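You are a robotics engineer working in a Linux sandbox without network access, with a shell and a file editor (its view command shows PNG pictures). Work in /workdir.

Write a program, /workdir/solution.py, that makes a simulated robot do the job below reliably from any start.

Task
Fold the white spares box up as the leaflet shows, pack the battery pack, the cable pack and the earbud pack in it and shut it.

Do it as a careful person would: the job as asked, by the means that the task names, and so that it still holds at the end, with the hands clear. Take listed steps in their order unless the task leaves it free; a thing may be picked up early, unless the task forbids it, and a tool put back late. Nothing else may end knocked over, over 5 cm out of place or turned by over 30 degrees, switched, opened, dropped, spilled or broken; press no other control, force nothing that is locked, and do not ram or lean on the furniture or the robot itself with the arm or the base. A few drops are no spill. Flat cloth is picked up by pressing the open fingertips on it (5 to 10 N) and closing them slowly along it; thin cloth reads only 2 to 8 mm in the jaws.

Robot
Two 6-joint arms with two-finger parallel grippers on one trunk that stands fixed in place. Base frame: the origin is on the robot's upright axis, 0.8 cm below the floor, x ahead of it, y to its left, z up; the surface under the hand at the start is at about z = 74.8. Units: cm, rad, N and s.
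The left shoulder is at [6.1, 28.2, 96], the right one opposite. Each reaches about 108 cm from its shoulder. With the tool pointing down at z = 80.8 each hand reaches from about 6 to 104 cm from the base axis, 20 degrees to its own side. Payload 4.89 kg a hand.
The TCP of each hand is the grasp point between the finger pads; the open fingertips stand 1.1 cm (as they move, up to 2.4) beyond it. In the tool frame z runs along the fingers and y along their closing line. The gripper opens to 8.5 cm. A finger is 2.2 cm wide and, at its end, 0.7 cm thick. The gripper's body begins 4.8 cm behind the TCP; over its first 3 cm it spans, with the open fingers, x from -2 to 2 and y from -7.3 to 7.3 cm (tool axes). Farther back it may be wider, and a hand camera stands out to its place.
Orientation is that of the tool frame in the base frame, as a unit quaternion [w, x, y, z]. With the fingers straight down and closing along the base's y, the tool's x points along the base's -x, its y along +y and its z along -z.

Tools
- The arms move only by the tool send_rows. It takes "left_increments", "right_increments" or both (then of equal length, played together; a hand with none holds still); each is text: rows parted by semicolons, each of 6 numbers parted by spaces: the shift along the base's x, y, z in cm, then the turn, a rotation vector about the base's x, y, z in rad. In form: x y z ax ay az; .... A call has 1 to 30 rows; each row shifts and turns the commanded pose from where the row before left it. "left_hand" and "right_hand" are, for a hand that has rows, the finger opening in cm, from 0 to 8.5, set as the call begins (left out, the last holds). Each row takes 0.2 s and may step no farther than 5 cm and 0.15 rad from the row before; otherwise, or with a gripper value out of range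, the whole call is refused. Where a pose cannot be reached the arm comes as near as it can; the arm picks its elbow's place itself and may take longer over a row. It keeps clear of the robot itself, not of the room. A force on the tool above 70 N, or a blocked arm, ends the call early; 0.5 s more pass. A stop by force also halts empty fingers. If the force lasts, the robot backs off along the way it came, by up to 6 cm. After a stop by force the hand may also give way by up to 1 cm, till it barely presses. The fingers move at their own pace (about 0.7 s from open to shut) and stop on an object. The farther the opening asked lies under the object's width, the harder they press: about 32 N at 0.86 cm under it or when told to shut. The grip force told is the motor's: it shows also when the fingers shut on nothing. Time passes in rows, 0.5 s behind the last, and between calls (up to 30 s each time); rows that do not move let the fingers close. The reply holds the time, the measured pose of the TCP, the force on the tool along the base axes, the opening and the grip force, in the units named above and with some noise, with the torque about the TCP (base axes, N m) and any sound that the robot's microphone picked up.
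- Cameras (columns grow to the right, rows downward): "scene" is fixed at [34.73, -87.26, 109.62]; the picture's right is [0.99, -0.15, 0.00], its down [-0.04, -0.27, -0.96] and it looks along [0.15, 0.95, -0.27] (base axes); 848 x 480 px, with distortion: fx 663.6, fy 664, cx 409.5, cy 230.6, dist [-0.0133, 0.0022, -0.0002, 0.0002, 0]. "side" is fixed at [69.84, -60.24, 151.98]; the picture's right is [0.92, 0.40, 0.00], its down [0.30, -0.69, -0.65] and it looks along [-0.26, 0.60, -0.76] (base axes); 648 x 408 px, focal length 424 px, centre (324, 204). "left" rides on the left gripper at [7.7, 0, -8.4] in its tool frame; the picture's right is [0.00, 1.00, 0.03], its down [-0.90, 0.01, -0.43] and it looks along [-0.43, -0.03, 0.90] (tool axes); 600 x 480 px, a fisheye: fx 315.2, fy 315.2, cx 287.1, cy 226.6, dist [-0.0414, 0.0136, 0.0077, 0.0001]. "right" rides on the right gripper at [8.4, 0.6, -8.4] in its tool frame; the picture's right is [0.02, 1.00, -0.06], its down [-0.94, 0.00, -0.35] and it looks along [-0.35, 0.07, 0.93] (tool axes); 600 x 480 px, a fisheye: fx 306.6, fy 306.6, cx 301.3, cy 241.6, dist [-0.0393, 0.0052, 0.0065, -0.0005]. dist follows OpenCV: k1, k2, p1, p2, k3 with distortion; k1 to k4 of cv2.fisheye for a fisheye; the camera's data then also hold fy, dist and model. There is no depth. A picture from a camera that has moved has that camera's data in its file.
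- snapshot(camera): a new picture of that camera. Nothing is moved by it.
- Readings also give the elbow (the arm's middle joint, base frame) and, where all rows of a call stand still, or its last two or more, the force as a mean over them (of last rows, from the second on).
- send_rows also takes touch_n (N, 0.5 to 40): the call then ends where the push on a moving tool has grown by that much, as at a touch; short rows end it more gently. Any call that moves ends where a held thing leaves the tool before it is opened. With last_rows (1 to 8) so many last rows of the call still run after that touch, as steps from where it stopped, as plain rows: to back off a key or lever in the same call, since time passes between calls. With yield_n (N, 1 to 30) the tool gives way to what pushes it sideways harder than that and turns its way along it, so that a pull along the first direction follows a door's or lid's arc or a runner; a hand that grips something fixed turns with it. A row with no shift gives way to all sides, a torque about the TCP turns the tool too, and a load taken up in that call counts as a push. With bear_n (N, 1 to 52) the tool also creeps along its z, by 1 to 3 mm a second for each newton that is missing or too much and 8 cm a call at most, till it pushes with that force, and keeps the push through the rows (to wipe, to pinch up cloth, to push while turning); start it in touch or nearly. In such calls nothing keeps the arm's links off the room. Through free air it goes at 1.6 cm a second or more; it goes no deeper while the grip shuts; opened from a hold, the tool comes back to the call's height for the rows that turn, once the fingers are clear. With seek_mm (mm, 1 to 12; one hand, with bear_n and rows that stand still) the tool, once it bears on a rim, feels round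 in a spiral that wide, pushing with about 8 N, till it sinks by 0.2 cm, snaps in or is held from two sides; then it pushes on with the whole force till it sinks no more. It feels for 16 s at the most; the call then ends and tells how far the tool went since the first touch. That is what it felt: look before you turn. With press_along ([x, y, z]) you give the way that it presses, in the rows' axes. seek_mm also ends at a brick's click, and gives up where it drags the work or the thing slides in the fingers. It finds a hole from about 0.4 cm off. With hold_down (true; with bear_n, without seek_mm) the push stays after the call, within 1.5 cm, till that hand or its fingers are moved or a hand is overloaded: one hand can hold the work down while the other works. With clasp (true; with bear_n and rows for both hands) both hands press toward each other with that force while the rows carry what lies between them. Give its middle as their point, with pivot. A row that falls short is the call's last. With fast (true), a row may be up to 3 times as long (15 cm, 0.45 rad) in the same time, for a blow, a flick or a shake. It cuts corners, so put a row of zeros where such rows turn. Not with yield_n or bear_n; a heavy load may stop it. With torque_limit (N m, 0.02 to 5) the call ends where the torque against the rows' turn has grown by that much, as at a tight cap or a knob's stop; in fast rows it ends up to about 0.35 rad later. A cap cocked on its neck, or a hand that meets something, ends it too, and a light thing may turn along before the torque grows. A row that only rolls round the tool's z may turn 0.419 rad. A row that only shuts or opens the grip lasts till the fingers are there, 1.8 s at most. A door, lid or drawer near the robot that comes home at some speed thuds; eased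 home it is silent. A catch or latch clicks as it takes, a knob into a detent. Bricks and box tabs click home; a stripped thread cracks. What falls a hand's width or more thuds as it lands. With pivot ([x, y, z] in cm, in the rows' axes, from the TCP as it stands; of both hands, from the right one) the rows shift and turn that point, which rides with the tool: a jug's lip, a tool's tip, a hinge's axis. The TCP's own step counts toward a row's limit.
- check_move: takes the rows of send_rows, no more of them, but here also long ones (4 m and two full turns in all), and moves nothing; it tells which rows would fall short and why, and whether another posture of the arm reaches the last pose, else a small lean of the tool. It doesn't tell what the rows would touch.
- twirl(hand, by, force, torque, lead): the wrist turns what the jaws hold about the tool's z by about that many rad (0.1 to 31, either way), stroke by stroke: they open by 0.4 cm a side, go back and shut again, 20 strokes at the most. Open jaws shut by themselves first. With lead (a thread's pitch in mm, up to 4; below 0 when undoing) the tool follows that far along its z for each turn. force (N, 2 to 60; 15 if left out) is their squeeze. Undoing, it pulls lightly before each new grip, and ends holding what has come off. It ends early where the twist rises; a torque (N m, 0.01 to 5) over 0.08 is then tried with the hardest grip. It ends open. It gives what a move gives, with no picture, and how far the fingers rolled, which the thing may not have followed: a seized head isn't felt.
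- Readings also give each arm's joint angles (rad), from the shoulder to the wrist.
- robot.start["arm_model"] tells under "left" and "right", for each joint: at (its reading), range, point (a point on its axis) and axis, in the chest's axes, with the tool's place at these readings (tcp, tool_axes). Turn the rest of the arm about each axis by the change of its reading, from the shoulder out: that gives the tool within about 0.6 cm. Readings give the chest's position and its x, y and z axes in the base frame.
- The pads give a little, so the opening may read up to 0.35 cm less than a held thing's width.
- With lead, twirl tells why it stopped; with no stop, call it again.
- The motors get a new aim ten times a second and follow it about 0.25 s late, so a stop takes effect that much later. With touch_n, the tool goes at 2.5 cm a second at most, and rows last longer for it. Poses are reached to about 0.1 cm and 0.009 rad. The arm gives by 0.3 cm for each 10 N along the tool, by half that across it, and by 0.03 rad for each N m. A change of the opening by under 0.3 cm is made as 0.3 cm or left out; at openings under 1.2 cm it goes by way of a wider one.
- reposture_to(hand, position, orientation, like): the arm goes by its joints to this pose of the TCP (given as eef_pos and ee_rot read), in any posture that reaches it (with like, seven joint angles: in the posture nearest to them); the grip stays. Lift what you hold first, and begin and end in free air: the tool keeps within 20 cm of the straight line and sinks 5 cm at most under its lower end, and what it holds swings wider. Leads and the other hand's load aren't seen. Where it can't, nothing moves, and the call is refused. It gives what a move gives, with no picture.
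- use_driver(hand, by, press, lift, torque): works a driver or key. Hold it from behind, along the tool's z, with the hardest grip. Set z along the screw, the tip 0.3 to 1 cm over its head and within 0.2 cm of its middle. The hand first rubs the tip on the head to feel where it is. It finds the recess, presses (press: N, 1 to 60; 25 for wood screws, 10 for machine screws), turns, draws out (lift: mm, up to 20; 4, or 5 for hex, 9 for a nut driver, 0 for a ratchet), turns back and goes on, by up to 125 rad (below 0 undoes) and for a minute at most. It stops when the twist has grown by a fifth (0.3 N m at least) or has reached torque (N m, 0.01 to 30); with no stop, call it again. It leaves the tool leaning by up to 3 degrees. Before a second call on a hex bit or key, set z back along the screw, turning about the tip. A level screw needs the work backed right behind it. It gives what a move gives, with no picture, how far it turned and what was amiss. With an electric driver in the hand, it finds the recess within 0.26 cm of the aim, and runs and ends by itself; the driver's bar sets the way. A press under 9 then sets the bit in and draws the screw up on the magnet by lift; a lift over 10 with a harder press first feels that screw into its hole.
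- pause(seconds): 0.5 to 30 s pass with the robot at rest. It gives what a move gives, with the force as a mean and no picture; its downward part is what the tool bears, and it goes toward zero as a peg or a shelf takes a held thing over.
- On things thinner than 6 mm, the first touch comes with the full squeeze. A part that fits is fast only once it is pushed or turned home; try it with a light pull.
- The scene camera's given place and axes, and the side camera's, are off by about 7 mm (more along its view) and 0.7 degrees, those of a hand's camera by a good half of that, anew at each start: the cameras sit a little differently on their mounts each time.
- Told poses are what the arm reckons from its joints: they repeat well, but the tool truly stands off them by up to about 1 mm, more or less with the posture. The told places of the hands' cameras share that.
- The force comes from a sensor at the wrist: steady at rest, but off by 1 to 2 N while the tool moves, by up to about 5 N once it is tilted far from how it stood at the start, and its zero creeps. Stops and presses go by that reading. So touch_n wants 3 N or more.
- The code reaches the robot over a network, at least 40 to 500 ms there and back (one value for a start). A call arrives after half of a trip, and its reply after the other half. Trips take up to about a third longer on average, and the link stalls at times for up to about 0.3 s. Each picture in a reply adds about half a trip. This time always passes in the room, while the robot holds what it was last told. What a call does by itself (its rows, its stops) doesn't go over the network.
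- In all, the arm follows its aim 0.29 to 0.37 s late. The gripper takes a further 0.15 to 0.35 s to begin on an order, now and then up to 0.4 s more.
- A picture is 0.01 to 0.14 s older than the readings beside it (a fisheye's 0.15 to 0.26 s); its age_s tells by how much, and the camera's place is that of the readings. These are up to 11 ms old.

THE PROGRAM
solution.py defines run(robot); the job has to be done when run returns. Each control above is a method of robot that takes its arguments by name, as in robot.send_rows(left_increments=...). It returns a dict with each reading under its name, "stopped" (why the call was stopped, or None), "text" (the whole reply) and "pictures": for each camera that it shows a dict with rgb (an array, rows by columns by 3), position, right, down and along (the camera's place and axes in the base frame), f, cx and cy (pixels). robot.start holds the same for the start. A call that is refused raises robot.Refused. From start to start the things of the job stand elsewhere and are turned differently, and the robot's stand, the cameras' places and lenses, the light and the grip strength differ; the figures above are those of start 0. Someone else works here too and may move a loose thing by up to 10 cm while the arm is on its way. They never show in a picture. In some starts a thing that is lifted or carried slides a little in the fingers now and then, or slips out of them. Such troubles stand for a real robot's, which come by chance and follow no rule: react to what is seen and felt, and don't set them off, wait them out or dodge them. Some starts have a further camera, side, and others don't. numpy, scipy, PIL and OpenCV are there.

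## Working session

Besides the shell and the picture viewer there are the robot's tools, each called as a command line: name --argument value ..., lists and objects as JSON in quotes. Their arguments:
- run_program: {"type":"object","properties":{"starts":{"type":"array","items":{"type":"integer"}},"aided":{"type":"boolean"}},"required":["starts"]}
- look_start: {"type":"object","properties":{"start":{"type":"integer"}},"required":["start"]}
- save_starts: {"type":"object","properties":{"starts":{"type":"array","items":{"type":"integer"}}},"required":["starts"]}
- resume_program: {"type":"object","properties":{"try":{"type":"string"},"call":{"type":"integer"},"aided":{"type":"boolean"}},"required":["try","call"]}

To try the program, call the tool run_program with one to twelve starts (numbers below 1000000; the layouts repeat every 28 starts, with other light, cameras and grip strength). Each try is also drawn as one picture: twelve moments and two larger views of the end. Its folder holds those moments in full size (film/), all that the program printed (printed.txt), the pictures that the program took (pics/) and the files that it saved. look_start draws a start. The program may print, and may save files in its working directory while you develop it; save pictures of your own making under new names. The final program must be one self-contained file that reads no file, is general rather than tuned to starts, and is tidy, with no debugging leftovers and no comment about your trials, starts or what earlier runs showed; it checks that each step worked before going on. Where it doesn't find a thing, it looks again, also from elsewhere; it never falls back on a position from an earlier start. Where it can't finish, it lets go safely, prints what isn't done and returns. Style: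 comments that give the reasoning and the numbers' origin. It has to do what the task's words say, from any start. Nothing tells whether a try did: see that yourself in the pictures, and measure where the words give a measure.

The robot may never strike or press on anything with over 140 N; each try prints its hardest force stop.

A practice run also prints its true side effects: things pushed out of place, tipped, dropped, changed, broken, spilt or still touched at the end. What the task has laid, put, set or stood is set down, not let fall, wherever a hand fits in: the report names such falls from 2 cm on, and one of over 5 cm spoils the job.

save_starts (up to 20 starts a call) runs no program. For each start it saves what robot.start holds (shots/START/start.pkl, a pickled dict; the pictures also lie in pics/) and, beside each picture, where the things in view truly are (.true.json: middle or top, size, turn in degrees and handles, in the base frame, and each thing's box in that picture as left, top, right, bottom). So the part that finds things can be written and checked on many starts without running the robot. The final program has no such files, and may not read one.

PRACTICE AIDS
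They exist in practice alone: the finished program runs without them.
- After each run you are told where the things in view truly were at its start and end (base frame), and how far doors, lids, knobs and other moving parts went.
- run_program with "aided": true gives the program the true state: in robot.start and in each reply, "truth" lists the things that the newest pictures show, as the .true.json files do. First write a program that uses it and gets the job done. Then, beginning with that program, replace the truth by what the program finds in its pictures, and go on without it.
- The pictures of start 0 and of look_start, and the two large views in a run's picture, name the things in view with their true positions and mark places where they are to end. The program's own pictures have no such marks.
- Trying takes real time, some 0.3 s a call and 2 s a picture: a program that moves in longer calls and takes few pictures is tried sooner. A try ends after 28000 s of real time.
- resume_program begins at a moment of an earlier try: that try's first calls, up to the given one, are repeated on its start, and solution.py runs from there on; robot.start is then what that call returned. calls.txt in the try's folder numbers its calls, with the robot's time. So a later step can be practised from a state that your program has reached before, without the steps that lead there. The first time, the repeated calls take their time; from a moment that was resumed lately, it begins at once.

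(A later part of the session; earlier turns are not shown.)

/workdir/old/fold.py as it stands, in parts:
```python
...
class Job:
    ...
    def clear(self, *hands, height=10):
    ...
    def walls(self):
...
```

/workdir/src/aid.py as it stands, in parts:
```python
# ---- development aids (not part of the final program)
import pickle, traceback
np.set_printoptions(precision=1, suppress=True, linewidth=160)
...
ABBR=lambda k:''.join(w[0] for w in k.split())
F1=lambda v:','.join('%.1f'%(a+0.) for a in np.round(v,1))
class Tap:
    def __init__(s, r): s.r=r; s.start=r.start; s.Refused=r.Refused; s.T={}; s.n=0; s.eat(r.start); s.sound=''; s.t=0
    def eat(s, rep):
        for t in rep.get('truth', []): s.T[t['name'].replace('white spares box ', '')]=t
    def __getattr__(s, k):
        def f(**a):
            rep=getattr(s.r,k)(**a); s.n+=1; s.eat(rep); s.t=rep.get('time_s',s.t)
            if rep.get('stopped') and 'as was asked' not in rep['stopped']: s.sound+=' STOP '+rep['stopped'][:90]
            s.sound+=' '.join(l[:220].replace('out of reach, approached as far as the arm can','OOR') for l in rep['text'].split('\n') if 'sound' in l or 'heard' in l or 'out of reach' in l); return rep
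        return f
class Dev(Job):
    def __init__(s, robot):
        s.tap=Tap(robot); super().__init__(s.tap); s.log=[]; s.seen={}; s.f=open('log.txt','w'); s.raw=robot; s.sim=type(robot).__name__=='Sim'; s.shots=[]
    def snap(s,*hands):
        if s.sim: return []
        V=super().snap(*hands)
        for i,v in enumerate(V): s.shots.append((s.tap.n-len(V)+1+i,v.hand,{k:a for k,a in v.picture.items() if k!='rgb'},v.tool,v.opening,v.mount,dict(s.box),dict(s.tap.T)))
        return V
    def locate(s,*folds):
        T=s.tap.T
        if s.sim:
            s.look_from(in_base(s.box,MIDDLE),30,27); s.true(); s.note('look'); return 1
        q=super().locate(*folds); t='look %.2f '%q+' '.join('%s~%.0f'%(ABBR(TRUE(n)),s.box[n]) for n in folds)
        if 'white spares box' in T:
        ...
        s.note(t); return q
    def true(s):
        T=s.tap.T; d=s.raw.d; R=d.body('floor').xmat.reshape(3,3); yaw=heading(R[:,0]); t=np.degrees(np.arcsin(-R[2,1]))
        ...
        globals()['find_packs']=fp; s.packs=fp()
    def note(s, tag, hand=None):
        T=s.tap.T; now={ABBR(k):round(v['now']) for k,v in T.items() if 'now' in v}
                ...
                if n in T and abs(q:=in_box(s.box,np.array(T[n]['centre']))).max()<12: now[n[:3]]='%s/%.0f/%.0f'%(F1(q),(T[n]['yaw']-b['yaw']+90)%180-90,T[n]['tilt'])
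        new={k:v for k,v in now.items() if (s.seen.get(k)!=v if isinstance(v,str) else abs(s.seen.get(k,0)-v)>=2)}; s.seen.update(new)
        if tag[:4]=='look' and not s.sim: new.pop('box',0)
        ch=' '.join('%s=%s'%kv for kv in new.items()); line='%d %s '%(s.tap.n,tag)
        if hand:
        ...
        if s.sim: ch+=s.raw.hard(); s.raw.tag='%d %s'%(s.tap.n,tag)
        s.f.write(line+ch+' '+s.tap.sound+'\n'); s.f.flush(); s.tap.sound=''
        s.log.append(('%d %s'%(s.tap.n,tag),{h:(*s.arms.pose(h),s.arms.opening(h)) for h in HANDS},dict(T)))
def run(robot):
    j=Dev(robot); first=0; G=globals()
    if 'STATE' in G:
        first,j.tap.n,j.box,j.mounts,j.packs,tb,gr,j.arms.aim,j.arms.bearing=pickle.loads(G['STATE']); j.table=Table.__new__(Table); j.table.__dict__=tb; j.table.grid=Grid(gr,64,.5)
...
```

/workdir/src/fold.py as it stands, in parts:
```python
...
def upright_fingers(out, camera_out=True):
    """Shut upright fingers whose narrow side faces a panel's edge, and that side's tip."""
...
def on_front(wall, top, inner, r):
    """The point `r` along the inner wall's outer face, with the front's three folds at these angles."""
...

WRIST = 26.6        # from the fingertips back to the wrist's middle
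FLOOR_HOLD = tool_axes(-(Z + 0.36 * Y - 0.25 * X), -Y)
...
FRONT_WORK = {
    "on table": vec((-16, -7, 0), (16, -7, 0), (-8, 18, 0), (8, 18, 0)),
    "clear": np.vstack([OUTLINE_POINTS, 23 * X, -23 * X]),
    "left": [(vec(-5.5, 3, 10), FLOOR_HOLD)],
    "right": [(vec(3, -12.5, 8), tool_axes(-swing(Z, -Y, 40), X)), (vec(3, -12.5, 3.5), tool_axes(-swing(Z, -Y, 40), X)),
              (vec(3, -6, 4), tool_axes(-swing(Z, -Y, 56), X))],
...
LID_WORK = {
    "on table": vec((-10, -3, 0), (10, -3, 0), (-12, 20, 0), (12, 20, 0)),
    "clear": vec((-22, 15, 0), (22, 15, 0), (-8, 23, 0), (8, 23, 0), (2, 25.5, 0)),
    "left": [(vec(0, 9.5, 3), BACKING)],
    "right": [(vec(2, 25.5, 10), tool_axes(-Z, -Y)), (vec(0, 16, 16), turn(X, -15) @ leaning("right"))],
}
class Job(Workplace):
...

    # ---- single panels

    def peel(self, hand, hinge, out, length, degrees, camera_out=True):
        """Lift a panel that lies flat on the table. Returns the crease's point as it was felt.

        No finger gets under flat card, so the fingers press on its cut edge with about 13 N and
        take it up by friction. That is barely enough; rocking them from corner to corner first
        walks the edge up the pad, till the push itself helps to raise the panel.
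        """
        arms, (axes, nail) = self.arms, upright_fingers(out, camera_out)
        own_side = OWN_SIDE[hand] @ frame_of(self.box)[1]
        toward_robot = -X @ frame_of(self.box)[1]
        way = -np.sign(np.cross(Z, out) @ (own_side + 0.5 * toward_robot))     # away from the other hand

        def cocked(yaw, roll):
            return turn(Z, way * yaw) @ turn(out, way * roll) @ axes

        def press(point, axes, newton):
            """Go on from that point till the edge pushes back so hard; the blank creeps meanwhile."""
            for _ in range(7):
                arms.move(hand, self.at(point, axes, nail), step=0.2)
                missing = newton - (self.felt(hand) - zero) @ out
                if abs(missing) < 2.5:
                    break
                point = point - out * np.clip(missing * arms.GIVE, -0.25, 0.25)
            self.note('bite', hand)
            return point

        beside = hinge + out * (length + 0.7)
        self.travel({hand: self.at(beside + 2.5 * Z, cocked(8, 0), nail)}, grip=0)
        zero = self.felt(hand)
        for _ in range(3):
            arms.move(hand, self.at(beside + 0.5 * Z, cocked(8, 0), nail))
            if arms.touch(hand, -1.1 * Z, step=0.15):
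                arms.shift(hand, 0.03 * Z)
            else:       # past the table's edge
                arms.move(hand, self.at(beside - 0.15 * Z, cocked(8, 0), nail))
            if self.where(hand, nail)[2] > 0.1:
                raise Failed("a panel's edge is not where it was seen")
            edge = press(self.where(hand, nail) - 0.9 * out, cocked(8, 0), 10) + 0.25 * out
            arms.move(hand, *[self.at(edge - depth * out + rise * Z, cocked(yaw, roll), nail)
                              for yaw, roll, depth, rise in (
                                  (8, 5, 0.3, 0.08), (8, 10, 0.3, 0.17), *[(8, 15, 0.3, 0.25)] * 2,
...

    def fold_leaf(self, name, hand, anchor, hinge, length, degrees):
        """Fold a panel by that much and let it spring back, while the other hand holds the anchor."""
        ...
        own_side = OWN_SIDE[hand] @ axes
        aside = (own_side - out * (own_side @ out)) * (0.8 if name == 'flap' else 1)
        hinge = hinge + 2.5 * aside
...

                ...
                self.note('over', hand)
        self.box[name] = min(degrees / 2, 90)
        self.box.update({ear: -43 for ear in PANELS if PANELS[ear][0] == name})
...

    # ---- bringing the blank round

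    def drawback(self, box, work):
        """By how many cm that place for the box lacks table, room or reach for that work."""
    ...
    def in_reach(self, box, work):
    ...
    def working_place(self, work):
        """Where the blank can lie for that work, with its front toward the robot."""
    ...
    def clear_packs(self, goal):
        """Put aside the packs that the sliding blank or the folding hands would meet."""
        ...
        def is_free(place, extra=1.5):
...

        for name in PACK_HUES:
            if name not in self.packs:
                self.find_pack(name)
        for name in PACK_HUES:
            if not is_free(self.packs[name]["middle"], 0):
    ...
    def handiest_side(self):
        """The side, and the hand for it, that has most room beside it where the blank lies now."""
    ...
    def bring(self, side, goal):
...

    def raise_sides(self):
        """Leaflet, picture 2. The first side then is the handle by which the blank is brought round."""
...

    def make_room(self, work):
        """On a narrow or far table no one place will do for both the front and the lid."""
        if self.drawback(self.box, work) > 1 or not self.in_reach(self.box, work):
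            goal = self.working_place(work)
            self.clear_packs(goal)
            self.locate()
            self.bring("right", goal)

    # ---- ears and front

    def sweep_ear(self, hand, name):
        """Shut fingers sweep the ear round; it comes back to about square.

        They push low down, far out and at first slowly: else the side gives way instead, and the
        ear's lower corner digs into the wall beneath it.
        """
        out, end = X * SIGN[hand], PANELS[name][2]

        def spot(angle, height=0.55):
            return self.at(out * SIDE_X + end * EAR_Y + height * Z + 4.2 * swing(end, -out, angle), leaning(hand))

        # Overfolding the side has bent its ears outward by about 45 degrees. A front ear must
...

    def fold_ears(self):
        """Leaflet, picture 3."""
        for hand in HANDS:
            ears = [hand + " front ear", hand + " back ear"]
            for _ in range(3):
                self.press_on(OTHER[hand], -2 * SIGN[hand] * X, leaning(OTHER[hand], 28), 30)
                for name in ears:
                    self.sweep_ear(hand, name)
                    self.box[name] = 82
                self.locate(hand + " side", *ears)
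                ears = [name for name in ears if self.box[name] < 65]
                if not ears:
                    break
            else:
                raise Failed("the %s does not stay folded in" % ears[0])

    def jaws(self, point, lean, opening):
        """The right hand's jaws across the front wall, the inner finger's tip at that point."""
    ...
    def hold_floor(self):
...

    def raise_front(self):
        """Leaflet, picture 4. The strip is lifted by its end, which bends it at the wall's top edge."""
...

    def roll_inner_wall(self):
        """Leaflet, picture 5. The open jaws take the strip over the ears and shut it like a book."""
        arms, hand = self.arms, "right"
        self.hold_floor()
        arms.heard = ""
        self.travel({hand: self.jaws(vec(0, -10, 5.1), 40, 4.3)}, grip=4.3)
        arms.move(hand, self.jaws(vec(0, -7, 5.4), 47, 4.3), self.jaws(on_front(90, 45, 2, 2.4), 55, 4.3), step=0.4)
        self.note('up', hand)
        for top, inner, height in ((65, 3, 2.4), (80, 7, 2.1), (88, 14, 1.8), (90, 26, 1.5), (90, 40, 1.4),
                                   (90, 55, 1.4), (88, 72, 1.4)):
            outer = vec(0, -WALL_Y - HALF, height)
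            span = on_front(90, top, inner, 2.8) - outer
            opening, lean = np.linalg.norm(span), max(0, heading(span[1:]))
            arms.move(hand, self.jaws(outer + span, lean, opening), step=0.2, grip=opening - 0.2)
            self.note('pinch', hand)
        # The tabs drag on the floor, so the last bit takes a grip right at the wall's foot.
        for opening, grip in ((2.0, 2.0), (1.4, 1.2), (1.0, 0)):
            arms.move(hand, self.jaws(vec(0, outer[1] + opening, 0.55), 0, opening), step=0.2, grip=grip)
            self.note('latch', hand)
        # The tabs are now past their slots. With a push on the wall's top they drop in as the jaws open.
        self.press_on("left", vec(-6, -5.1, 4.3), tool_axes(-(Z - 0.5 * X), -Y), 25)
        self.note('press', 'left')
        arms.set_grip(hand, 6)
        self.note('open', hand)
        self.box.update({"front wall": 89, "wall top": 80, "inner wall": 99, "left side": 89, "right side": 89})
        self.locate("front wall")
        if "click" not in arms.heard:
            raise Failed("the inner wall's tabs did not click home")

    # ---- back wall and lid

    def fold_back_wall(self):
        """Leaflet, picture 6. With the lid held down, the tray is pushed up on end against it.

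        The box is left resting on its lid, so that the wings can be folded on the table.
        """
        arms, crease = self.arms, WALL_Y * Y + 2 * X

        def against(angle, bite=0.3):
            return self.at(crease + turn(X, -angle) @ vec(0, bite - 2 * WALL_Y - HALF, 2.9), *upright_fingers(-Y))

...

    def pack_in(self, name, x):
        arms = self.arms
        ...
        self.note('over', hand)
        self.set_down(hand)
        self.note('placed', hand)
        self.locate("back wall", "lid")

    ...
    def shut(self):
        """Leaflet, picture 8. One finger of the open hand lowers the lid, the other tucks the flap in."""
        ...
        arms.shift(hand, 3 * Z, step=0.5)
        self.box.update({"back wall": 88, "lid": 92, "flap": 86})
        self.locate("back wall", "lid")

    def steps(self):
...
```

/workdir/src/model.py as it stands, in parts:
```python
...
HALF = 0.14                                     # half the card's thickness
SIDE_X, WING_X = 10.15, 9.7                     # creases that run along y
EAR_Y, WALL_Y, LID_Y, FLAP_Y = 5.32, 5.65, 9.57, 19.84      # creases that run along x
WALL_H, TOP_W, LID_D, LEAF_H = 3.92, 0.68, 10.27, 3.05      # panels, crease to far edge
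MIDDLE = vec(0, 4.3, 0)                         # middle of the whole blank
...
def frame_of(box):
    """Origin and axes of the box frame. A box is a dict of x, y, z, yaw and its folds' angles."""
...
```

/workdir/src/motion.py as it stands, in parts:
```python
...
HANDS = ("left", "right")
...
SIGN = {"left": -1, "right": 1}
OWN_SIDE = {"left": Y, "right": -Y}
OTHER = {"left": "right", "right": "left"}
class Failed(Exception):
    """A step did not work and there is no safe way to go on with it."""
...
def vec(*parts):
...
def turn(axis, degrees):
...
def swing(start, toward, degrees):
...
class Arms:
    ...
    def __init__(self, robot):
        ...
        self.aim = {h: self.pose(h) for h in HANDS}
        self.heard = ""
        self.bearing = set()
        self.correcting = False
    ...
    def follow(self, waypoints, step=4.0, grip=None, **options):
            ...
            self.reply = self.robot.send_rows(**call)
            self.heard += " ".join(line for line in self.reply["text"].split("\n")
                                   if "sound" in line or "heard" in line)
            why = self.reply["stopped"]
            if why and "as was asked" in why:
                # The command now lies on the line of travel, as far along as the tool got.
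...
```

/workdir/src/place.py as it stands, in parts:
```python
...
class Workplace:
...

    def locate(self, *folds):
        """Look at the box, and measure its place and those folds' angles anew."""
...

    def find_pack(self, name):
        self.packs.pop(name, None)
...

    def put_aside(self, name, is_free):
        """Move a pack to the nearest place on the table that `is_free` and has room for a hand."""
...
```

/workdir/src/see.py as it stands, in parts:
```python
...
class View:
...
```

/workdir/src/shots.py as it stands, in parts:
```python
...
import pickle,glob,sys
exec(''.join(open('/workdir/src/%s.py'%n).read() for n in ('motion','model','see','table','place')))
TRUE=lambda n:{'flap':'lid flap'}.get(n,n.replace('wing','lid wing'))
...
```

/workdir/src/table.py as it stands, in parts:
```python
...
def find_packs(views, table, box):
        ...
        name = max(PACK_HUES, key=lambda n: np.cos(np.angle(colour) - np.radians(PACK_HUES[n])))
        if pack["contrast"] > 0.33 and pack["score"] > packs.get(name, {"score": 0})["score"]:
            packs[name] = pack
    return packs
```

View /workdir/v/a.png

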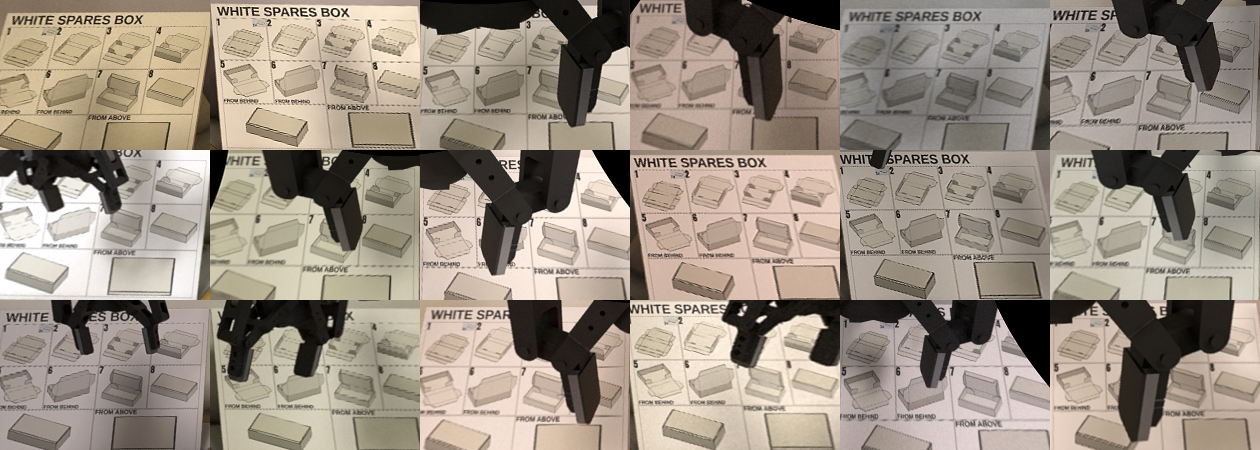

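View /workdir/v/leaf.png

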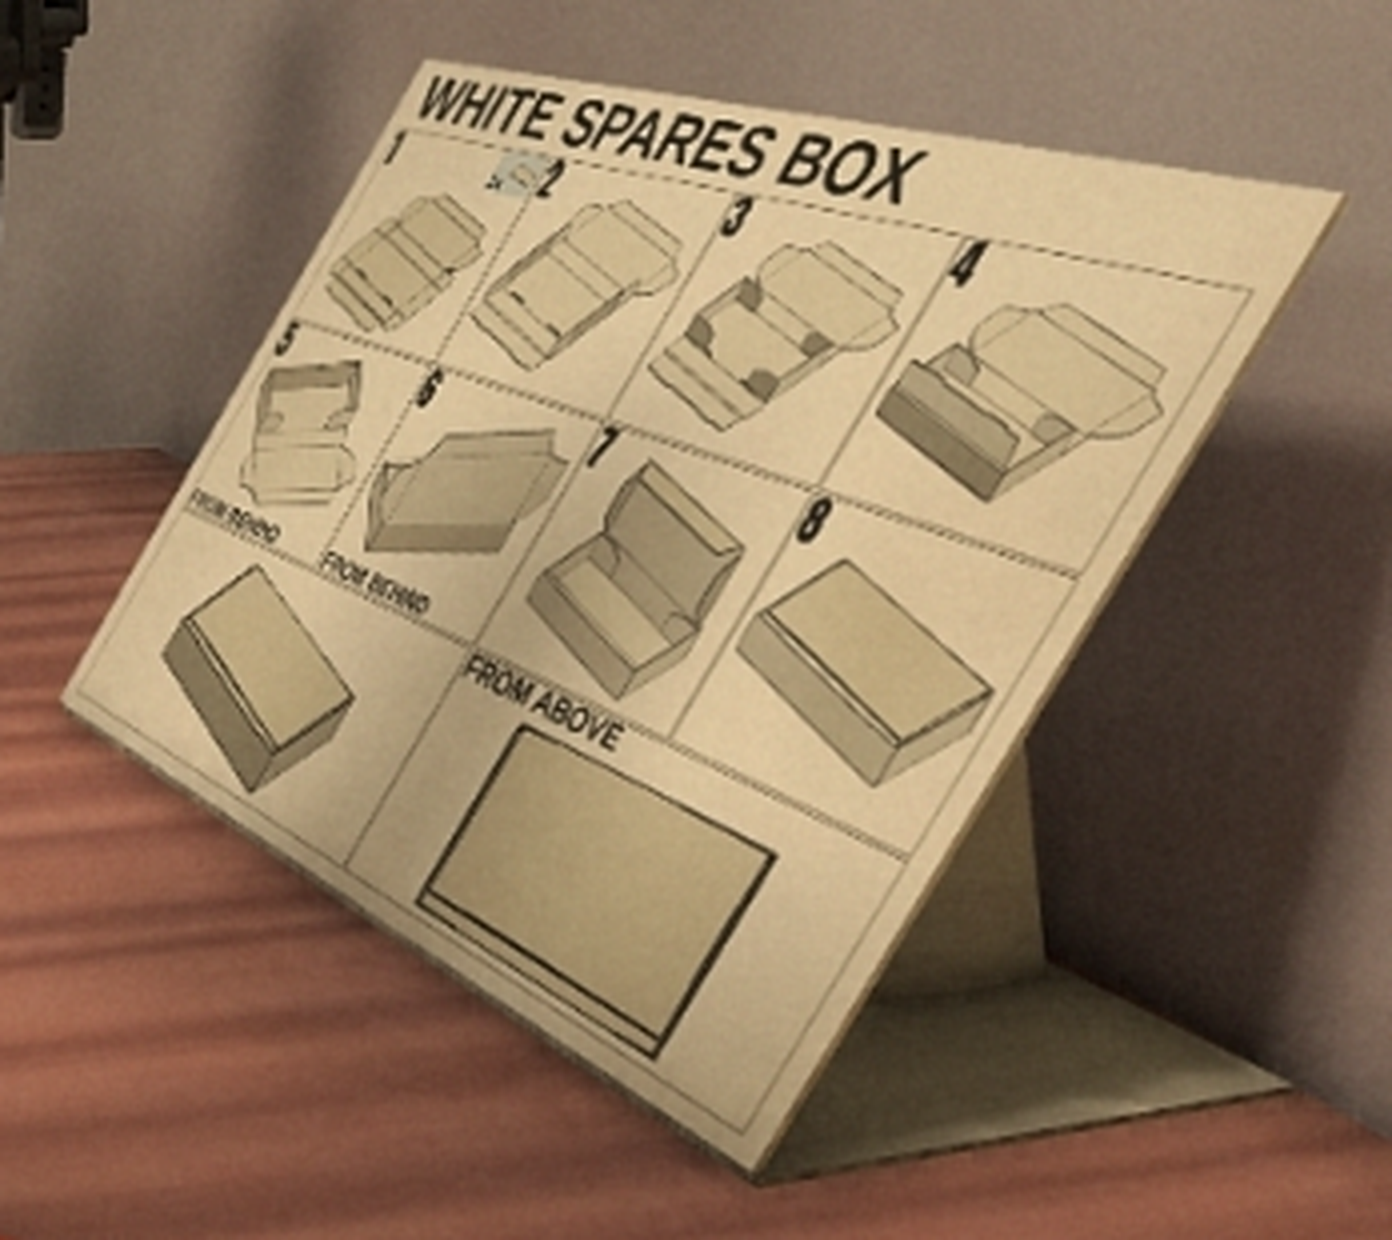

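```bash
cd /workdir; cat > /tmp/a.py <<'E'
import sys; sys.path.insert(0,'/workdir/src')
from shots import *
V=load('033_start10'); box=V[6].box; T=Table(V[:4],box)
_f=fit_pack
import shots
def fp(views,near):
    p=_f(views,near); face=Grid(p["middle"],1.5,.25).points; c=np.mean([tint(v.sample(v.logs,face)).mean()-T.white[v.hand] for v in views])
    print(len(views),near.round(1),p['middle'].round(1),p['width'],p['length'],round(p['contrast'],2),round(p['score'],3),round(np.degrees(np.angle(c))),round(abs(c),2)); return p
shots.fit_pack=fp
P=find_packs(V[:6],T,box); print({n:V[6].T[n]['centre'] for n in PACK_HUES})
ims=[]
for v in V[:6]:
    im=v.sample(v.rgb,T.grid.points+PACK_H*Z)*(.4+.6*v.shows(T.grid.points)[...,None]); im=im.astype(np.uint8)[...,::-1].copy(); im[abs(T.support)<.6]=(0,255,0); ims.append(cv2.resize(im,None,fx=1.4,fy=1.4))
sheet(ims,3)
E
python3 /tmp/a.py
```

```text
5 [ 72.3 -26.5  75.5] [ 72.1 -27.2  75.5] 4.625 5.75 1.26 4.136 -94 0.55
4 [87.8 23.5 75.5] [87.4 22.7 75.5] 4.625 6.375 0.63 0.806 30 1.08
6 [66.3 22.5 75.5] [67.3 22.5 75.5] 4.75 6.75 1.06 2.057 153 0.68
2 [103.3  36.5  75.5] [107.1  38.6  75.5] 4.375 7.0 0.06 0.001 50 0.97
4 [76.3 12.5 75.5] [68.  12.9 75.5] 3.875 5.0 0.08 0.002 49 0.78
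1 [76.3 56.5 75.5] [78.2 59.8 75.5] 3.875 5.0 0.45 4.696 -133 0.06
4 [84.3 20.5 75.5] [86.6 22.3 75.5] 4.625 5.0 0.47 0.374 30 1.07
5 [69.8 19.5 75.5] [68.  21.9 75.5] 4.75 5.0 0.62 0.881 155 0.67
{'battery pack': [67.4, 22.6, 74.6], 'cable pack': [87.7, 22.8, 74.6], 'earbud pack': [72.1, -27.2, 74.6]}
```

View /workdir/v/a.png

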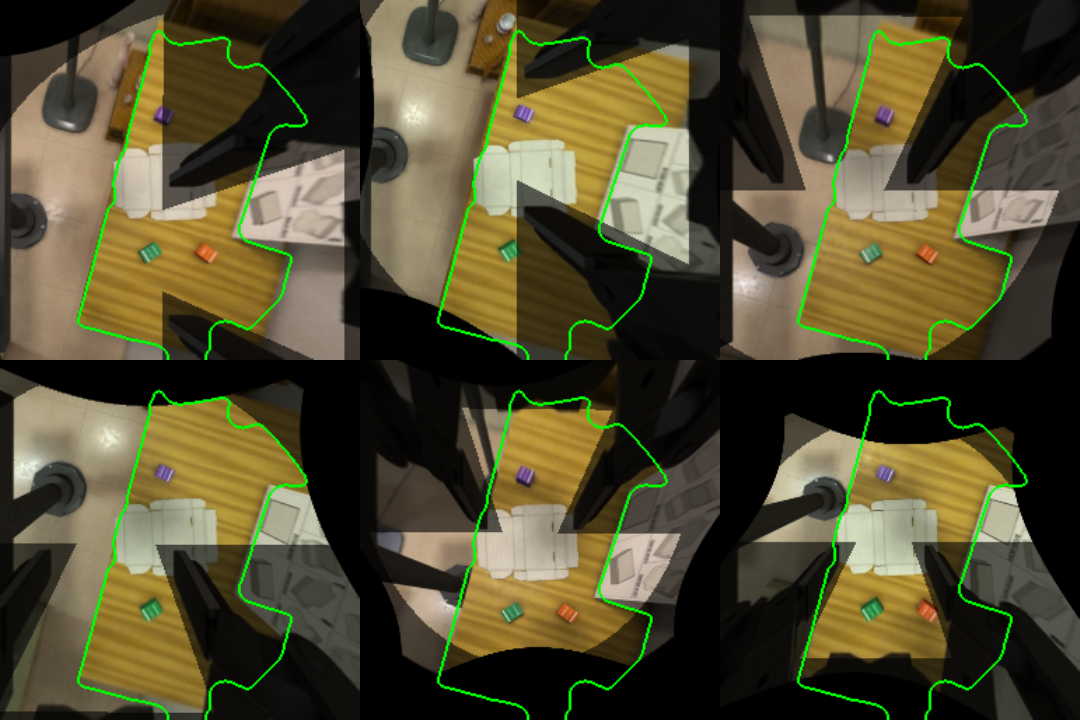

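```bash
cd /workdir; mkdir -p old/ctx4; cp src/*.py old/ctx4/; python3 - <<'E'
import re
def edit(path, *pairs):
    s=open(path).read()
    for a,b in pairs:
        assert s.count(a)==1,(path,a,s.count(a))
        s=s.replace(a,b)
    open(path,'w').write(s)
open('src/ed.py','w').write('''def edit(path, *pairs):
    path='/workdir/src/%s.py'%path; s=open(path).read()
    for p in pairs:
        if len(p)==2:
            a,b=p; assert s.count(a)==1,(path,a,s.count(a)); s=s.replace(a,b)
        else:   # (from, up to, new)
            a,z,b=p; assert s.count(a)==1,(path,a,s.count(a)); i=s.index(a); j=s.index(z,i+1) if z else len(s); s=s[:i]+b+s[j:]
    open(path,'w').write(s)
''')
for n in ('fold','place'):
    s=open('src/%s.py'%n).read(); s=re.sub(r'(?m)^ *self\.note\(.*\n','',s); open('src/%s.py'%n,'w').write(s)
E
cd src; python3 - <<'E'
from ed import edit
edit('table',
('''        if pack["contrast"] > 0.33 and pack["score"] > packs.get(name, {"score": 0})["score"]:
''','''        if abs(colour) > 0.2 and pack["contrast"] > packs.get(name, {"contrast": 0.3})["contrast"]:
'''))
edit('place',
('    def locate(self, *folds):','    def find_pack(self','''    def locate(self, *outcomes):
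        """Look at the box and measure its place anew.

        Each outcome gives angles that the last step may have left some folds at, the intended
        one first. The one that is seen is taken, if any, and those folds are measured.
        """
        folds = outcomes[0] if outcomes else {}
        # Panels that stand upright hardly show in the silhouette; they are measured one by one.
        upright = [name for name in folds if name.startswith(HANDS)]
        guesses = [({**self.box, **outcome},
                    {"x": 2, "y": 2, "yaw": 5,
                     **{name: 20 for name, angle in (outcome or folds).items() if angle and name not in upright}})
                   for outcome in (*outcomes, {})]
        yaws = self.box["yaw"] + np.arange(-44, 45, 4)
        for apart, height, enough in ((30, 27, 0.7), (30, 40, 0.7), (26, 30, 0.55)):
            views = self.views = self.look_from(in_base(self.box, MIDDLE), apart, height)
            fits = [fit_box(views, *guess) for guess in guesses]
            if max(share for _, share in fits) < 0.75:      # someone may have moved it
                fits += [fit_box(views, search_box(view, box, 14, yaws), loose)
                         for view in views for box, loose in guesses]
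            box, share = max(fits, key=lambda fit: fit[1])
            if share > enough:
                for name in upright:
                    box[name] = measure_fold(views, box, name, range(-60 if "ear" in name else 0, 121, 2))
                self.box = box
                return share
        raise Failed("the box is not to be found")

'''),
('    def put_aside(self','''    def let_go(self):
        """After trouble: put down or release what the hands hold, and lift them clear."""
        arms = self.arms
        for hand in HANDS:
            if self.holds_pack(hand):
                self.set_down(hand)
            elif 0.15 < arms.opening(hand) < 5:
                arms.set_grip(hand, 5)
        for hand in sorted(HANDS, key=lambda h: h in arms.bearing):     # the holding hand goes last
            arms.ease(hand)
            arms.shift(hand, max(0, 16 - self.where(hand)[2]) * Z, step=1.5)

    def put_aside(self'''))
edit('fold',
('''    # ---- single panels

''','''    def achieve(self, work, action, least, *outcomes):
        """Act and look, till the intended outcome's first fold stands at `least` degrees or more."""
        name = next(iter(outcomes[0]))
        for _ in range(4):
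            self.make_room(work)
            try:
                action()
            except Failed as trouble:
                print("%s: %s" % (name, trouble))
                self.let_go()
            self.locate(*outcomes)
            if self.box[name] >= least:
                return
            # A pack that someone has put in the way may be why.
            self.packs.update(find_packs(self.views, self.table, self.box))
            self.clear_packs(self.box)
        raise Failed("the %s does not stay folded" % name)

    # ---- single panels

'''),
('    def peel(self','    def fold_leaf','''    def peel(self, hand, hinge, out, length, degrees, camera_out=True):
        """Lift a panel that lies flat on the table. Returns the crease's point as it was felt.

        No finger gets under flat card, so the fingers press on its cut edge with about 13 N and
        take it up by friction. That is barely enough; rocking them from corner to corner first
        walks the edge up the pad, till the push itself helps to raise the panel.
        """
        arms, (axes, nail) = self.arms, upright_fingers(out, camera_out)
        own_side = OWN_SIDE[hand] @ frame_of(self.box)[1]
        toward_robot = -X @ frame_of(self.box)[1]
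        way = -np.sign(np.cross(Z, out) @ (own_side + 0.5 * toward_robot))     # away from the other hand

        def cocked(yaw, roll):
            return turn(Z, way * yaw) @ turn(out, way * roll) @ axes

        def push_back():
            return (self.felt(hand) - zero) @ out

        def press(point, axes, newton, steps):
            """Go on from that point till the edge pushes back so hard; the blank creeps meanwhile."""
            arms.move(hand, self.at(point, axes, nail), step=0.2)
            for _ in range(steps):
                if abs(newton - push_back()) < 2.5:
                    break
                point = point - out * np.clip((newton - push_back()) * arms.GIVE, -0.25, 0.25)
                arms.move(hand, self.at(point, axes, nail), step=0.2)
            return point

        beside = hinge + out * (length + 0.7)
        self.travel({hand: self.at(beside + 2.5 * Z, cocked(8, 0), nail)}, grip=0)
        zero = self.felt(hand)
        for _ in range(3):
            arms.move(hand, self.at(beside + 0.5 * Z, cocked(8, 0), nail))
            if arms.touch(hand, -1.1 * Z, step=0.15):
                # The tips must slide on the table: a millimetre higher they ride over the card.
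                arms.shift(hand, -0.07 * Z)
            else:       # past the table's edge
                arms.move(hand, self.at(beside - 0.15 * Z, cocked(8, 0), nail))
            if self.where(hand, nail)[2] > 0.02:
                raise Failed("its edge is not where it was seen")
            edge = press(self.where(hand, nail) - 0.9 * out, cocked(8, 0), 11, 6) + 0.25 * out + 0.07 * Z
            arms.move(hand, *[self.at(edge - depth * out + rise * Z, cocked(yaw, roll), nail)
                              for yaw, roll, depth, rise in (
                                  (8, 5, 0.3, 0.08), (8, 10, 0.3, 0.17), *[(8, 15, 0.3, 0.25)] * 2,
                                  (3, 15, 0.35, 0.25), (-3, 15, 0.35, 0.25), (-8, 15, 0.3, 0.25),
                                  (-8, 8, 0.35, 0.2), (-8, 0, 0.4, 0.15))], step=0.1)
            if push_back() > 3.5:
                centre = press(edge - 0.5 * out + 0.2 * Z, axes, 15, 4) - out * length - 0.2 * Z
                arms.move(hand, *[self.at(centre + length * swing(out, Z, a), axes, nail)
                                  for a in np.linspace(12 / length, degrees, 7)], step=0.2)
                if push_back() > 2.5:       # so it has come along
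                    return centre + 15 * arms.GIVE * out + HALF * Z
            arms.shift(hand, 0.5 * Z)
            arms.move(hand, self.at(beside + (length + 0.5) * Z, cocked(8, 0), nail))
        raise Failed("it would not lift")

'''),
("""(0.8 if name == 'flap' else 1)""","""(0.8 if name == "flap" else 1)"""),
('        self.box[name] = min(degrees / 2, 90)','    # ---- bringing the blank round','''        arms.move(hand, *[against(a) for a in np.linspace(degrees - 30, min(degrees / 2, 90) - 25, 4)], step=1)

    def fold_side(self, side, hand, work):
        # Overfolding the side bends its ears outward, against the flat walls.
        self.box.pop(side + " front ear", None)
        self.achieve(work, lambda: self.fold_leaf(side + " side", hand, 0 * X, SIGN[side] * SIDE_X * X, WALL_H, 176),
                     76, {side + " side": 89, side + " front ear": -41, side + " back ear": -41})

'''.replace('        self.box.pop(side + " front ear", None)\n','')),
('''        for name in PACK_HUES:
            if not is_free(self.packs[name]["middle"], 0):
                self.put_aside(name, is_free)
''','''        in_the_way = [name for name in PACK_HUES if not is_free(self.packs[name]["middle"], 0)]
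        for name in in_the_way:
            self.put_aside(name, is_free)
        if in_the_way:
            self.locate()
'''),
('    def raise_sides(self):','    # ---- ears and front','''    def make_room(self, work):
        """Move the box, unless it lies well enough for that work or as well as it can."""
        if work is None or (self.drawback(self.box, work) < 1 and self.in_reach(self.box, work)):
            return
        goal = self.working_place(work)
        if self.drawback(self.box, work) > self.drawback(goal, work) + 1.5 or not self.in_reach(self.box, work):
            self.clear_packs(goal)
            self.bring("right", goal)

    def raise_sides(self):
        """Leaflet, picture 2. The first side then is the handle by which the blank is brought round."""
        goal = self.working_place(FRONT_WORK)
        self.locate()
        self.clear_packs(goal)
        first, hand = self.handiest_side()
        self.fold_side(first, hand, None)
        self.clear_packs(goal)
        self.bring(first, goal)
        self.fold_side(OTHER[first], OTHER[first], None)

'''),
('    def fold_ears(self):','    def jaws(self','''    def fold_ears(self):
        """Leaflet, picture 3."""
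        for hand in HANDS:
            ears = [hand + " front ear", hand + " back ear"]

            def sweep():
                self.press_on(OTHER[hand], -2 * SIGN[hand] * X, leaning(OTHER[hand], 28), 30)
                for ear in ears:
                    if self.box.get(ear, 0) < 65:
                        self.sweep_ear(hand, ear)

            for first, second in (ears, ears[::-1]):
                if self.box.get(first, 0) < 65:
                    self.achieve(FRONT_WORK, sweep, 65, {first: 82, second: 82, hand + " side": 85})

'''),
('    def raise_front(self):','    def roll_inner_wall','''    def curl_strip(self):
        """The front strip is lifted by its end, which bends it at the wall's top edge."""
        self.press_on("left", vec(-1.5, 3, 0), FLOOR_HOLD, 42)      # in line, so that the blank doesn't turn
        self.peel("right", -LID_Y * Y, -Y, 4.38, 55)
        self.arms.move("right", self.at(vec(0, -8.3, 3.6), *upright_fingers(-Y)), step=0.3)
        self.arms.move("right", self.at(vec(0, -12.5, 4), *upright_fingers(-Y)), step=1)

    def lead_wall_up(self):
        """Now the strip stands steeply enough for the jaws, which lead the wall up by it."""
        arms, start = self.arms, max(0, self.box.get("front wall", 0))

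        def by_strip(wall):
            axes = tool_axes(-swing(Z, Y, wall / 3.5), X)
            return self.at(3 * X + on_front(wall, 80 + wall / 3.5 - wall, 10, 0.6), axes,
                           TIP - HALF * np.sign(axes[1, 1]) * Y)

        self.hold_floor()
        self.travel({"right": self.jaws(vec(0, -7, 1.9 + start / 20), 0, 6.5)}, grip=6.5)
        arms.move("right", by_strip(start + 2), step=0.2, grip=0)
        arms.move("right", *[by_strip(wall) for wall in (*np.linspace(start + 10, 91, 7), 91, 91, 70, 48)], step=0.4)
        arms.set_grip("right", 5)

    def raise_front(self):
        """Leaflet, picture 4."""
        self.achieve(FRONT_WORK, self.curl_strip, 32, {"wall top": 42})
        self.achieve(FRONT_WORK, self.lead_wall_up, 30, {"front wall": 42, "wall top": 44})

'''),
('''    def roll_inner_wall(self):
        """Leaflet, picture 5. The open jaws take the strip over the ears and shut it like a book."""
''','''    def pinch_front(self):
        """The open jaws take the strip over the ears and shut it like a book."""
'''),
('''        arms.heard = ""
''',''),
('        self.box.update({"front wall": 89,','    def pack_in(self','''
    def roll_inner_wall(self):
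        """Leaflet, picture 5. Only tabs that have clicked home keep the front wall upright."""
        self.achieve(FRONT_WORK, self.pinch_front, 75, {"front wall": 89, "wall top": 88, "inner wall": 90},
                     {"front wall": 45, "wall top": 45, "inner wall": 45})
        self.box.update(TRAY)

    # ---- back wall and lid

    def push_tray_up(self):
        """With the lid held down, the tray is pushed up on end against it."""
        arms, crease = self.arms, WALL_Y * Y + 2 * X

        def against(angle, bite=0.3):
            return self.at(crease + turn(X, -angle) @ vec(0, bite - 2 * WALL_Y - HALF, 2.9), *upright_fingers(-Y))

        self.rest_on_lid()
        start = max(0, self.box.get("floor", 0))
        self.press_on("left", vec(-1, 18, 0), leaning("left", 30), 35)
        self.travel({"right": against(start, -1)}, height=14, grip=0)
        arms.move("right", against(start), step=0.3)
        arms.move("right", *[against(a) for a in np.linspace(start + 4, 93, 18)], step=0.5)
        arms.move("right", *[against(a) for a in range(87, 46, -8)], step=0.5)
        arms.move("right", against(44, -2), step=0.3)

    def fold_back_wall(self):
        """Leaflet, picture 6. The box stays on its lid, so that the wings can be folded on the table."""
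        self.achieve(LID_WORK, self.push_tray_up, 33, {"floor": 42, "back wall": 0}, {"floor": 0, "back wall": 40})

    def rock(self, onto, raised):
        """Take the tray by its side and rock the box over the back crease, `onto` that panel."""
        arms, crease, bend = self.arms, WALL_Y * Y, self.box[onto]
        tilts = np.linspace(bend, 0, 6) if onto == "floor" else np.linspace(0, bend, 6)

        def grip(angle, back_off=0):
            return self.at(crease + turn(X, -angle) @ (vec(SIDE_X, 0.3, 2) - crease),
                           turn(X, 25 - angle) @ tool_axes(-Z, -Y), TIP + back_off * Z)

        def lead():
            self.travel({"right": grip(tilts[0], 4)}, height=14, grip=3.5)
            arms.move("right", grip(tilts[0]), step=1)
            arms.set_grip("right", 0)
            arms.move("right", *map(grip, tilts), step=0.5)
            arms.set_grip("right", 3.5)
            arms.move("right", grip(tilts[-1], 4), step=1.5)

        self.achieve(None, lead, bend / 2, {raised: bend, onto: 0})

    def rest_on_lid(self):
        if self.box.get("back wall", 0) > 20:
            self.rock("back wall", "floor")

    def fold_lid_leaves(self):
        """Leaflet, picture 7. The flap is folded less: only its spring keeps the lid shut."""
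        for name, hand, hinge, degrees, least in (("left wing", "left", vec(-WING_X, 15.6, 0), 186, 80),
                                                  ("right wing", "right", vec(WING_X, 15.6, 0), 186, 80),
                                                  ("flap", "right", FLAP_Y * Y, 105, 35)):
            def fold():
                self.rest_on_lid()
                self.fold_leaf(name, hand, (15 if name == "flap" else 15.5) * Y, hinge, LEAF_H, degrees)

            self.achieve(None, fold, least, {name: degrees / 2}, {name: degrees / 2, "floor": 0, "back wall": 40})
        if self.box["floor"] > 20:
            self.rock("floor", "back wall")

'''),
('''        self.set_down(hand)
        self.locate("back wall", "lid")
''','''        self.set_down(hand)
        self.locate()
'''),
('''        self.box.update({"back wall": 88, "lid": 92, "flap": 86})
        self.locate("back wall", "lid")
''','''        self.locate({"lid": 93, "back wall": 87, "flap": 86}, {"lid": 45, "back wall": 45})
'''),
('''WRIST = 26.6 ''','''TRAY = {"front wall": 89, "wall top": 88, "inner wall": 90,
        **{side + part: 87 for side in HANDS for part in (" side", " front ear", " back ear")}}
WRIST = 26.6 '''),
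)
edit('aid',
('class Tap:','class Dev','''class Tap:
    def __init__(s, r, dev): s.r=r; s.start=r.start; s.Refused=r.Refused; s.T={}; s.n=0; s.eat(r.start); s.sound=''; s.t=0; s.dev=dev
    def eat(s, rep):
        s.fresh=set()
        for t in rep.get('truth', []): k=t['name'].replace('white spares box ', ''); s.T[k]=t; s.fresh.add(k)
    def __getattr__(s, k):
        def f(**a):
            rep=getattr(s.r,k)(**a); s.n+=1; s.eat(rep); s.t=rep.get('time_s',s.t)
            if rep.get('stopped'): s.sound+=' t' if 'as was asked' in rep['stopped'] else ' STOP '+rep['stopped'][:90]
            s.sound+=' '.join(l[:120].replace('out of reach, approached as far as the arm can','OOR') for l in rep['text'].split('\\n') if 'sound' in l or 'heard' in l or ('out of reach' in l and k!='check_move'))
            if k=='send_rows':
                fr=sys._getframe(1); names=[]
                while fr:
                    if fr.f_code.co_qualname.split('.')[0] in('Job','Workplace') and fr.f_code.co_name[0]!='<': names.append(fr.f_code.co_name)
                    fr=fr.f_back
                s.dev.arms.reply=rep; s.dev.note(names[0] if names else 'x','right' if 'right_increments' in a else 'left',quiet=names[:1]==['travel'])
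            return rep
        return f
'''),
('import pickle, traceback','import pickle, traceback, sys'),
('s.tap=Tap(robot);','s.tap=Tap(robot,s); s.at_pack={};'),
('    def locate(s,*folds):\n        T=s.tap.T','    def locate(s,*out):\n        T=s.tap.T; folds=out[0] if out else ()'),
('q=super().locate(*folds)','q=super().locate(*out)'),
('s.box[n]) for n in folds','s.box.get(n,0)) for n in folds'),
('    def note(s, tag, hand=None):','        new={k:v','''    def note(s, tag, hand=None, quiet=False):
        T=s.tap.T; now={ABBR(k):round(v['now']) for k,v in T.items() if 'now' in v}
        def moved(k,v,tol):
            if k not in s.at_pack or (abs(s.at_pack[k]-v)>tol).any(): s.at_pack[k]=v; return True
        if 'white spares box' in T:
            b=T['white spares box']
            if moved('box',np.r_[b['centre'],b['yaw']/8,b['tilt']/8],.22): now['box']='%s/%.0f/%.0f'%(F1(in_box(s.box,np.array(b['centre']))),b['yaw'],b['tilt'])
            for n in PACK_HUES:
                if n not in s.tap.fresh: continue
                c=np.array(T[n]['centre']); H=[h for h in HANDS if s.holds_pack(h) and np.linalg.norm(s.arms.pose(h)[0]-c)<6]
                if H:
                    p,R=s.arms.pose(H[0]); q=(c-p)@R; a=(T[n]['yaw']-heading(R[:,1])+90)%180-90; s.at_pack.pop(n,0)
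                    if moved('h'+n,np.r_[q,a/10,T[n]['tilt']/10],.22): now['HELD'+n[0]]='%s/%.0f/%.0f/g%.0f'%(F1(q),a,T[n]['tilt'],s.arms.reply[H[0]+'_grip_force'])
                elif moved(n,np.r_[c,T[n]['tilt']/10],.45): now[n[:3]]='%s/%.0f/%.0f'%(F1(in_box(s.box,c)),(T[n]['yaw']-b['yaw']+90)%180-90,T[n]['tilt']); s.at_pack.pop('h'+n,0)
'''),
("        new={k:v for k,v in now.items() if (s.seen.get(k)!=v if isinstance(v,str) else","        new={k:v for k,v in now.items() if (isinstance(v,str) or"),
("        if tag[:4]=='look' and not s.sim: new.pop('box',0)\n",""),
("        s.f.write(line+ch+' '+s.tap.sound+'\\n'); s.f.flush(); s.tap.sound=''","        if not quiet or ch or s.tap.sound or np.linalg.norm(s.felt(hand))>5: s.f.write(line+ch+' '+s.tap.sound+'\\n'); s.f.flush(); s.tap.sound=''"),
("    def true(s):","""    def working_place(s,work):
        b=super().working_place(work); s.note('goal %s lack %.1f %.1f'%([b[k] for k in ('x','y','yaw')],s.drawback(b,work),s.drawback(b,LID_WORK))); return b
    def true(s):"""),
("    j=Dev(robot); first=0; G=globals()\n","    j=Dev(robot); first=0; G=globals(); import builtins\n    def pr(*a): builtins.print(*a); j.f.write('PRINT '+' '.join(map(str,a))+'\\n')\n    G['print']=pr\n"),
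)
edit('motion',('''        self.heard = ""
''',''),('''            self.heard += " ".join(line for line in self.reply["text"].split("\\n")
                                   if "sound" in line or "heard" in line)
''',''))
E
cd ..; cat src/local.py; ./mk; time python3 src/local.py "box=(44,-13,27)" foot=65 "STRIP=(22,65)" | awk '!s[$5$6$7]++' | head -30; grep -E '^==|FAIL|PRINT' loc/log.txt
```

```text
"""python3 src/local.py [key=value ...]: run solution.py on my local model"""
import sys,os,time; sys.path.insert(0,'/workdir/src')
from sim import *
kw={k:eval(v) for k,v in (a.split('=') for a in sys.argv[1:])}
d=kw.pop('dir','loc'); os.makedirs('/workdir/'+d,exist_ok=True); src=open('/workdir/solution.py').read(); os.chdir('/workdir/'+d)
load=kw.pop('load',None); s=Sim(**{k:v for k,v in kw.items() if k.islower()})
import pickle
def save(n): pickle.dump((s.d.qpos.copy(),s.mx,s.rest,s.cmd,s.w,s.wt,s.d.eq_active.copy()),open('/workdir/loc/%s.state'%n,'wb'))
s.save=save
if load:
    s.d.qpos[:],s.mx,s.rest,s.cmd,s.w,s.wt,s.d.eq_active[:]=pickle.load(open('/workdir/loc/%s.state'%load,'rb')); [s.shape(h) for h in H]; s.start=s.pause(.3)
g={k:v for k,v in kw.items() if k.isupper()}; exec(compile(src,'/workdir/solution.py','exec'),g); t=time.time()
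try: g['run'](s)
except g['Failed'] as e: print('FAILED',e)
print('sim %.0fs wall %.0fs'%(s.d.time,time.time()-t))
for k,v in s.minclear.items(): print('  WARN after',k,v)
sim 583s wall 130s
  WARN after ('126 peel', 'hands') (0.58, ('left cam', 'right plug'))
  WARN after ('127 curl_strip', 'hands') (0.63, ('left cam', 'right plug'))
  WARN after ('141 lead_wall_up', 'force') (np.float64(-48.38), 'left')
  WARN after ('170 travel', 'hands') (1.49, ('left link12', 'right plug'))
  WARN after ('171 press_on', 'hands') (1.38, ('left link12', 'right plug'))
  WARN after ('172 press_on', 'hands') (1.4, ('left link12', 'right plug'))
  WARN after ('173 press_on', 'hands') (1.42, ('left link12', 'right plug'))
  WARN after ('174 pinch_front', 'hands') (1.39, ('left link12', 'right plug'))
  WARN after ('248 peel', 'leaflet') (1.99, 'right plug')
== 0 survey done, call 0, 0 s
== 1 raise_sides done, call 70, 121 s
== 2 fold_ears done, call 110, 209 s
== 3 raise_front done, call 147, 266 s
== 4 roll_inner_wall done, call 177, 301 s
== 5 fold_back_wall done, call 200, 351 s
== 6 fold_lid_leaves done, call 268, 465 s
== 7 pack_all done, call 310, 534 s
== 8 shut done, call 335, 583 s
real	2m10.704s
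user	2m10.114s
sys	0m0.120s
```

```bash
cd /workdir/src; python3 - <<'E'
from ed import edit
edit('fold',('self.press_on("left", vec(-1.5, 3, 0), FLOOR_HOLD, 42)      #','self.press_on("left", vec(-1, 3, 0), leaning("left", 28), 42)     #'))
E
cd ..; ./mk loc/state2.pkl 4; python3 src/local.py "box=(44,-13,27)" foot=65 "STRIP=(22,65)" "load='2'" | awk '!s[$5$6$7]++' | head -30; ./mk
```

```text
sim 56s wall 13s
  WARN after ('141 lead_wall_up', 'force') (np.float64(-46.52), 'left')
```

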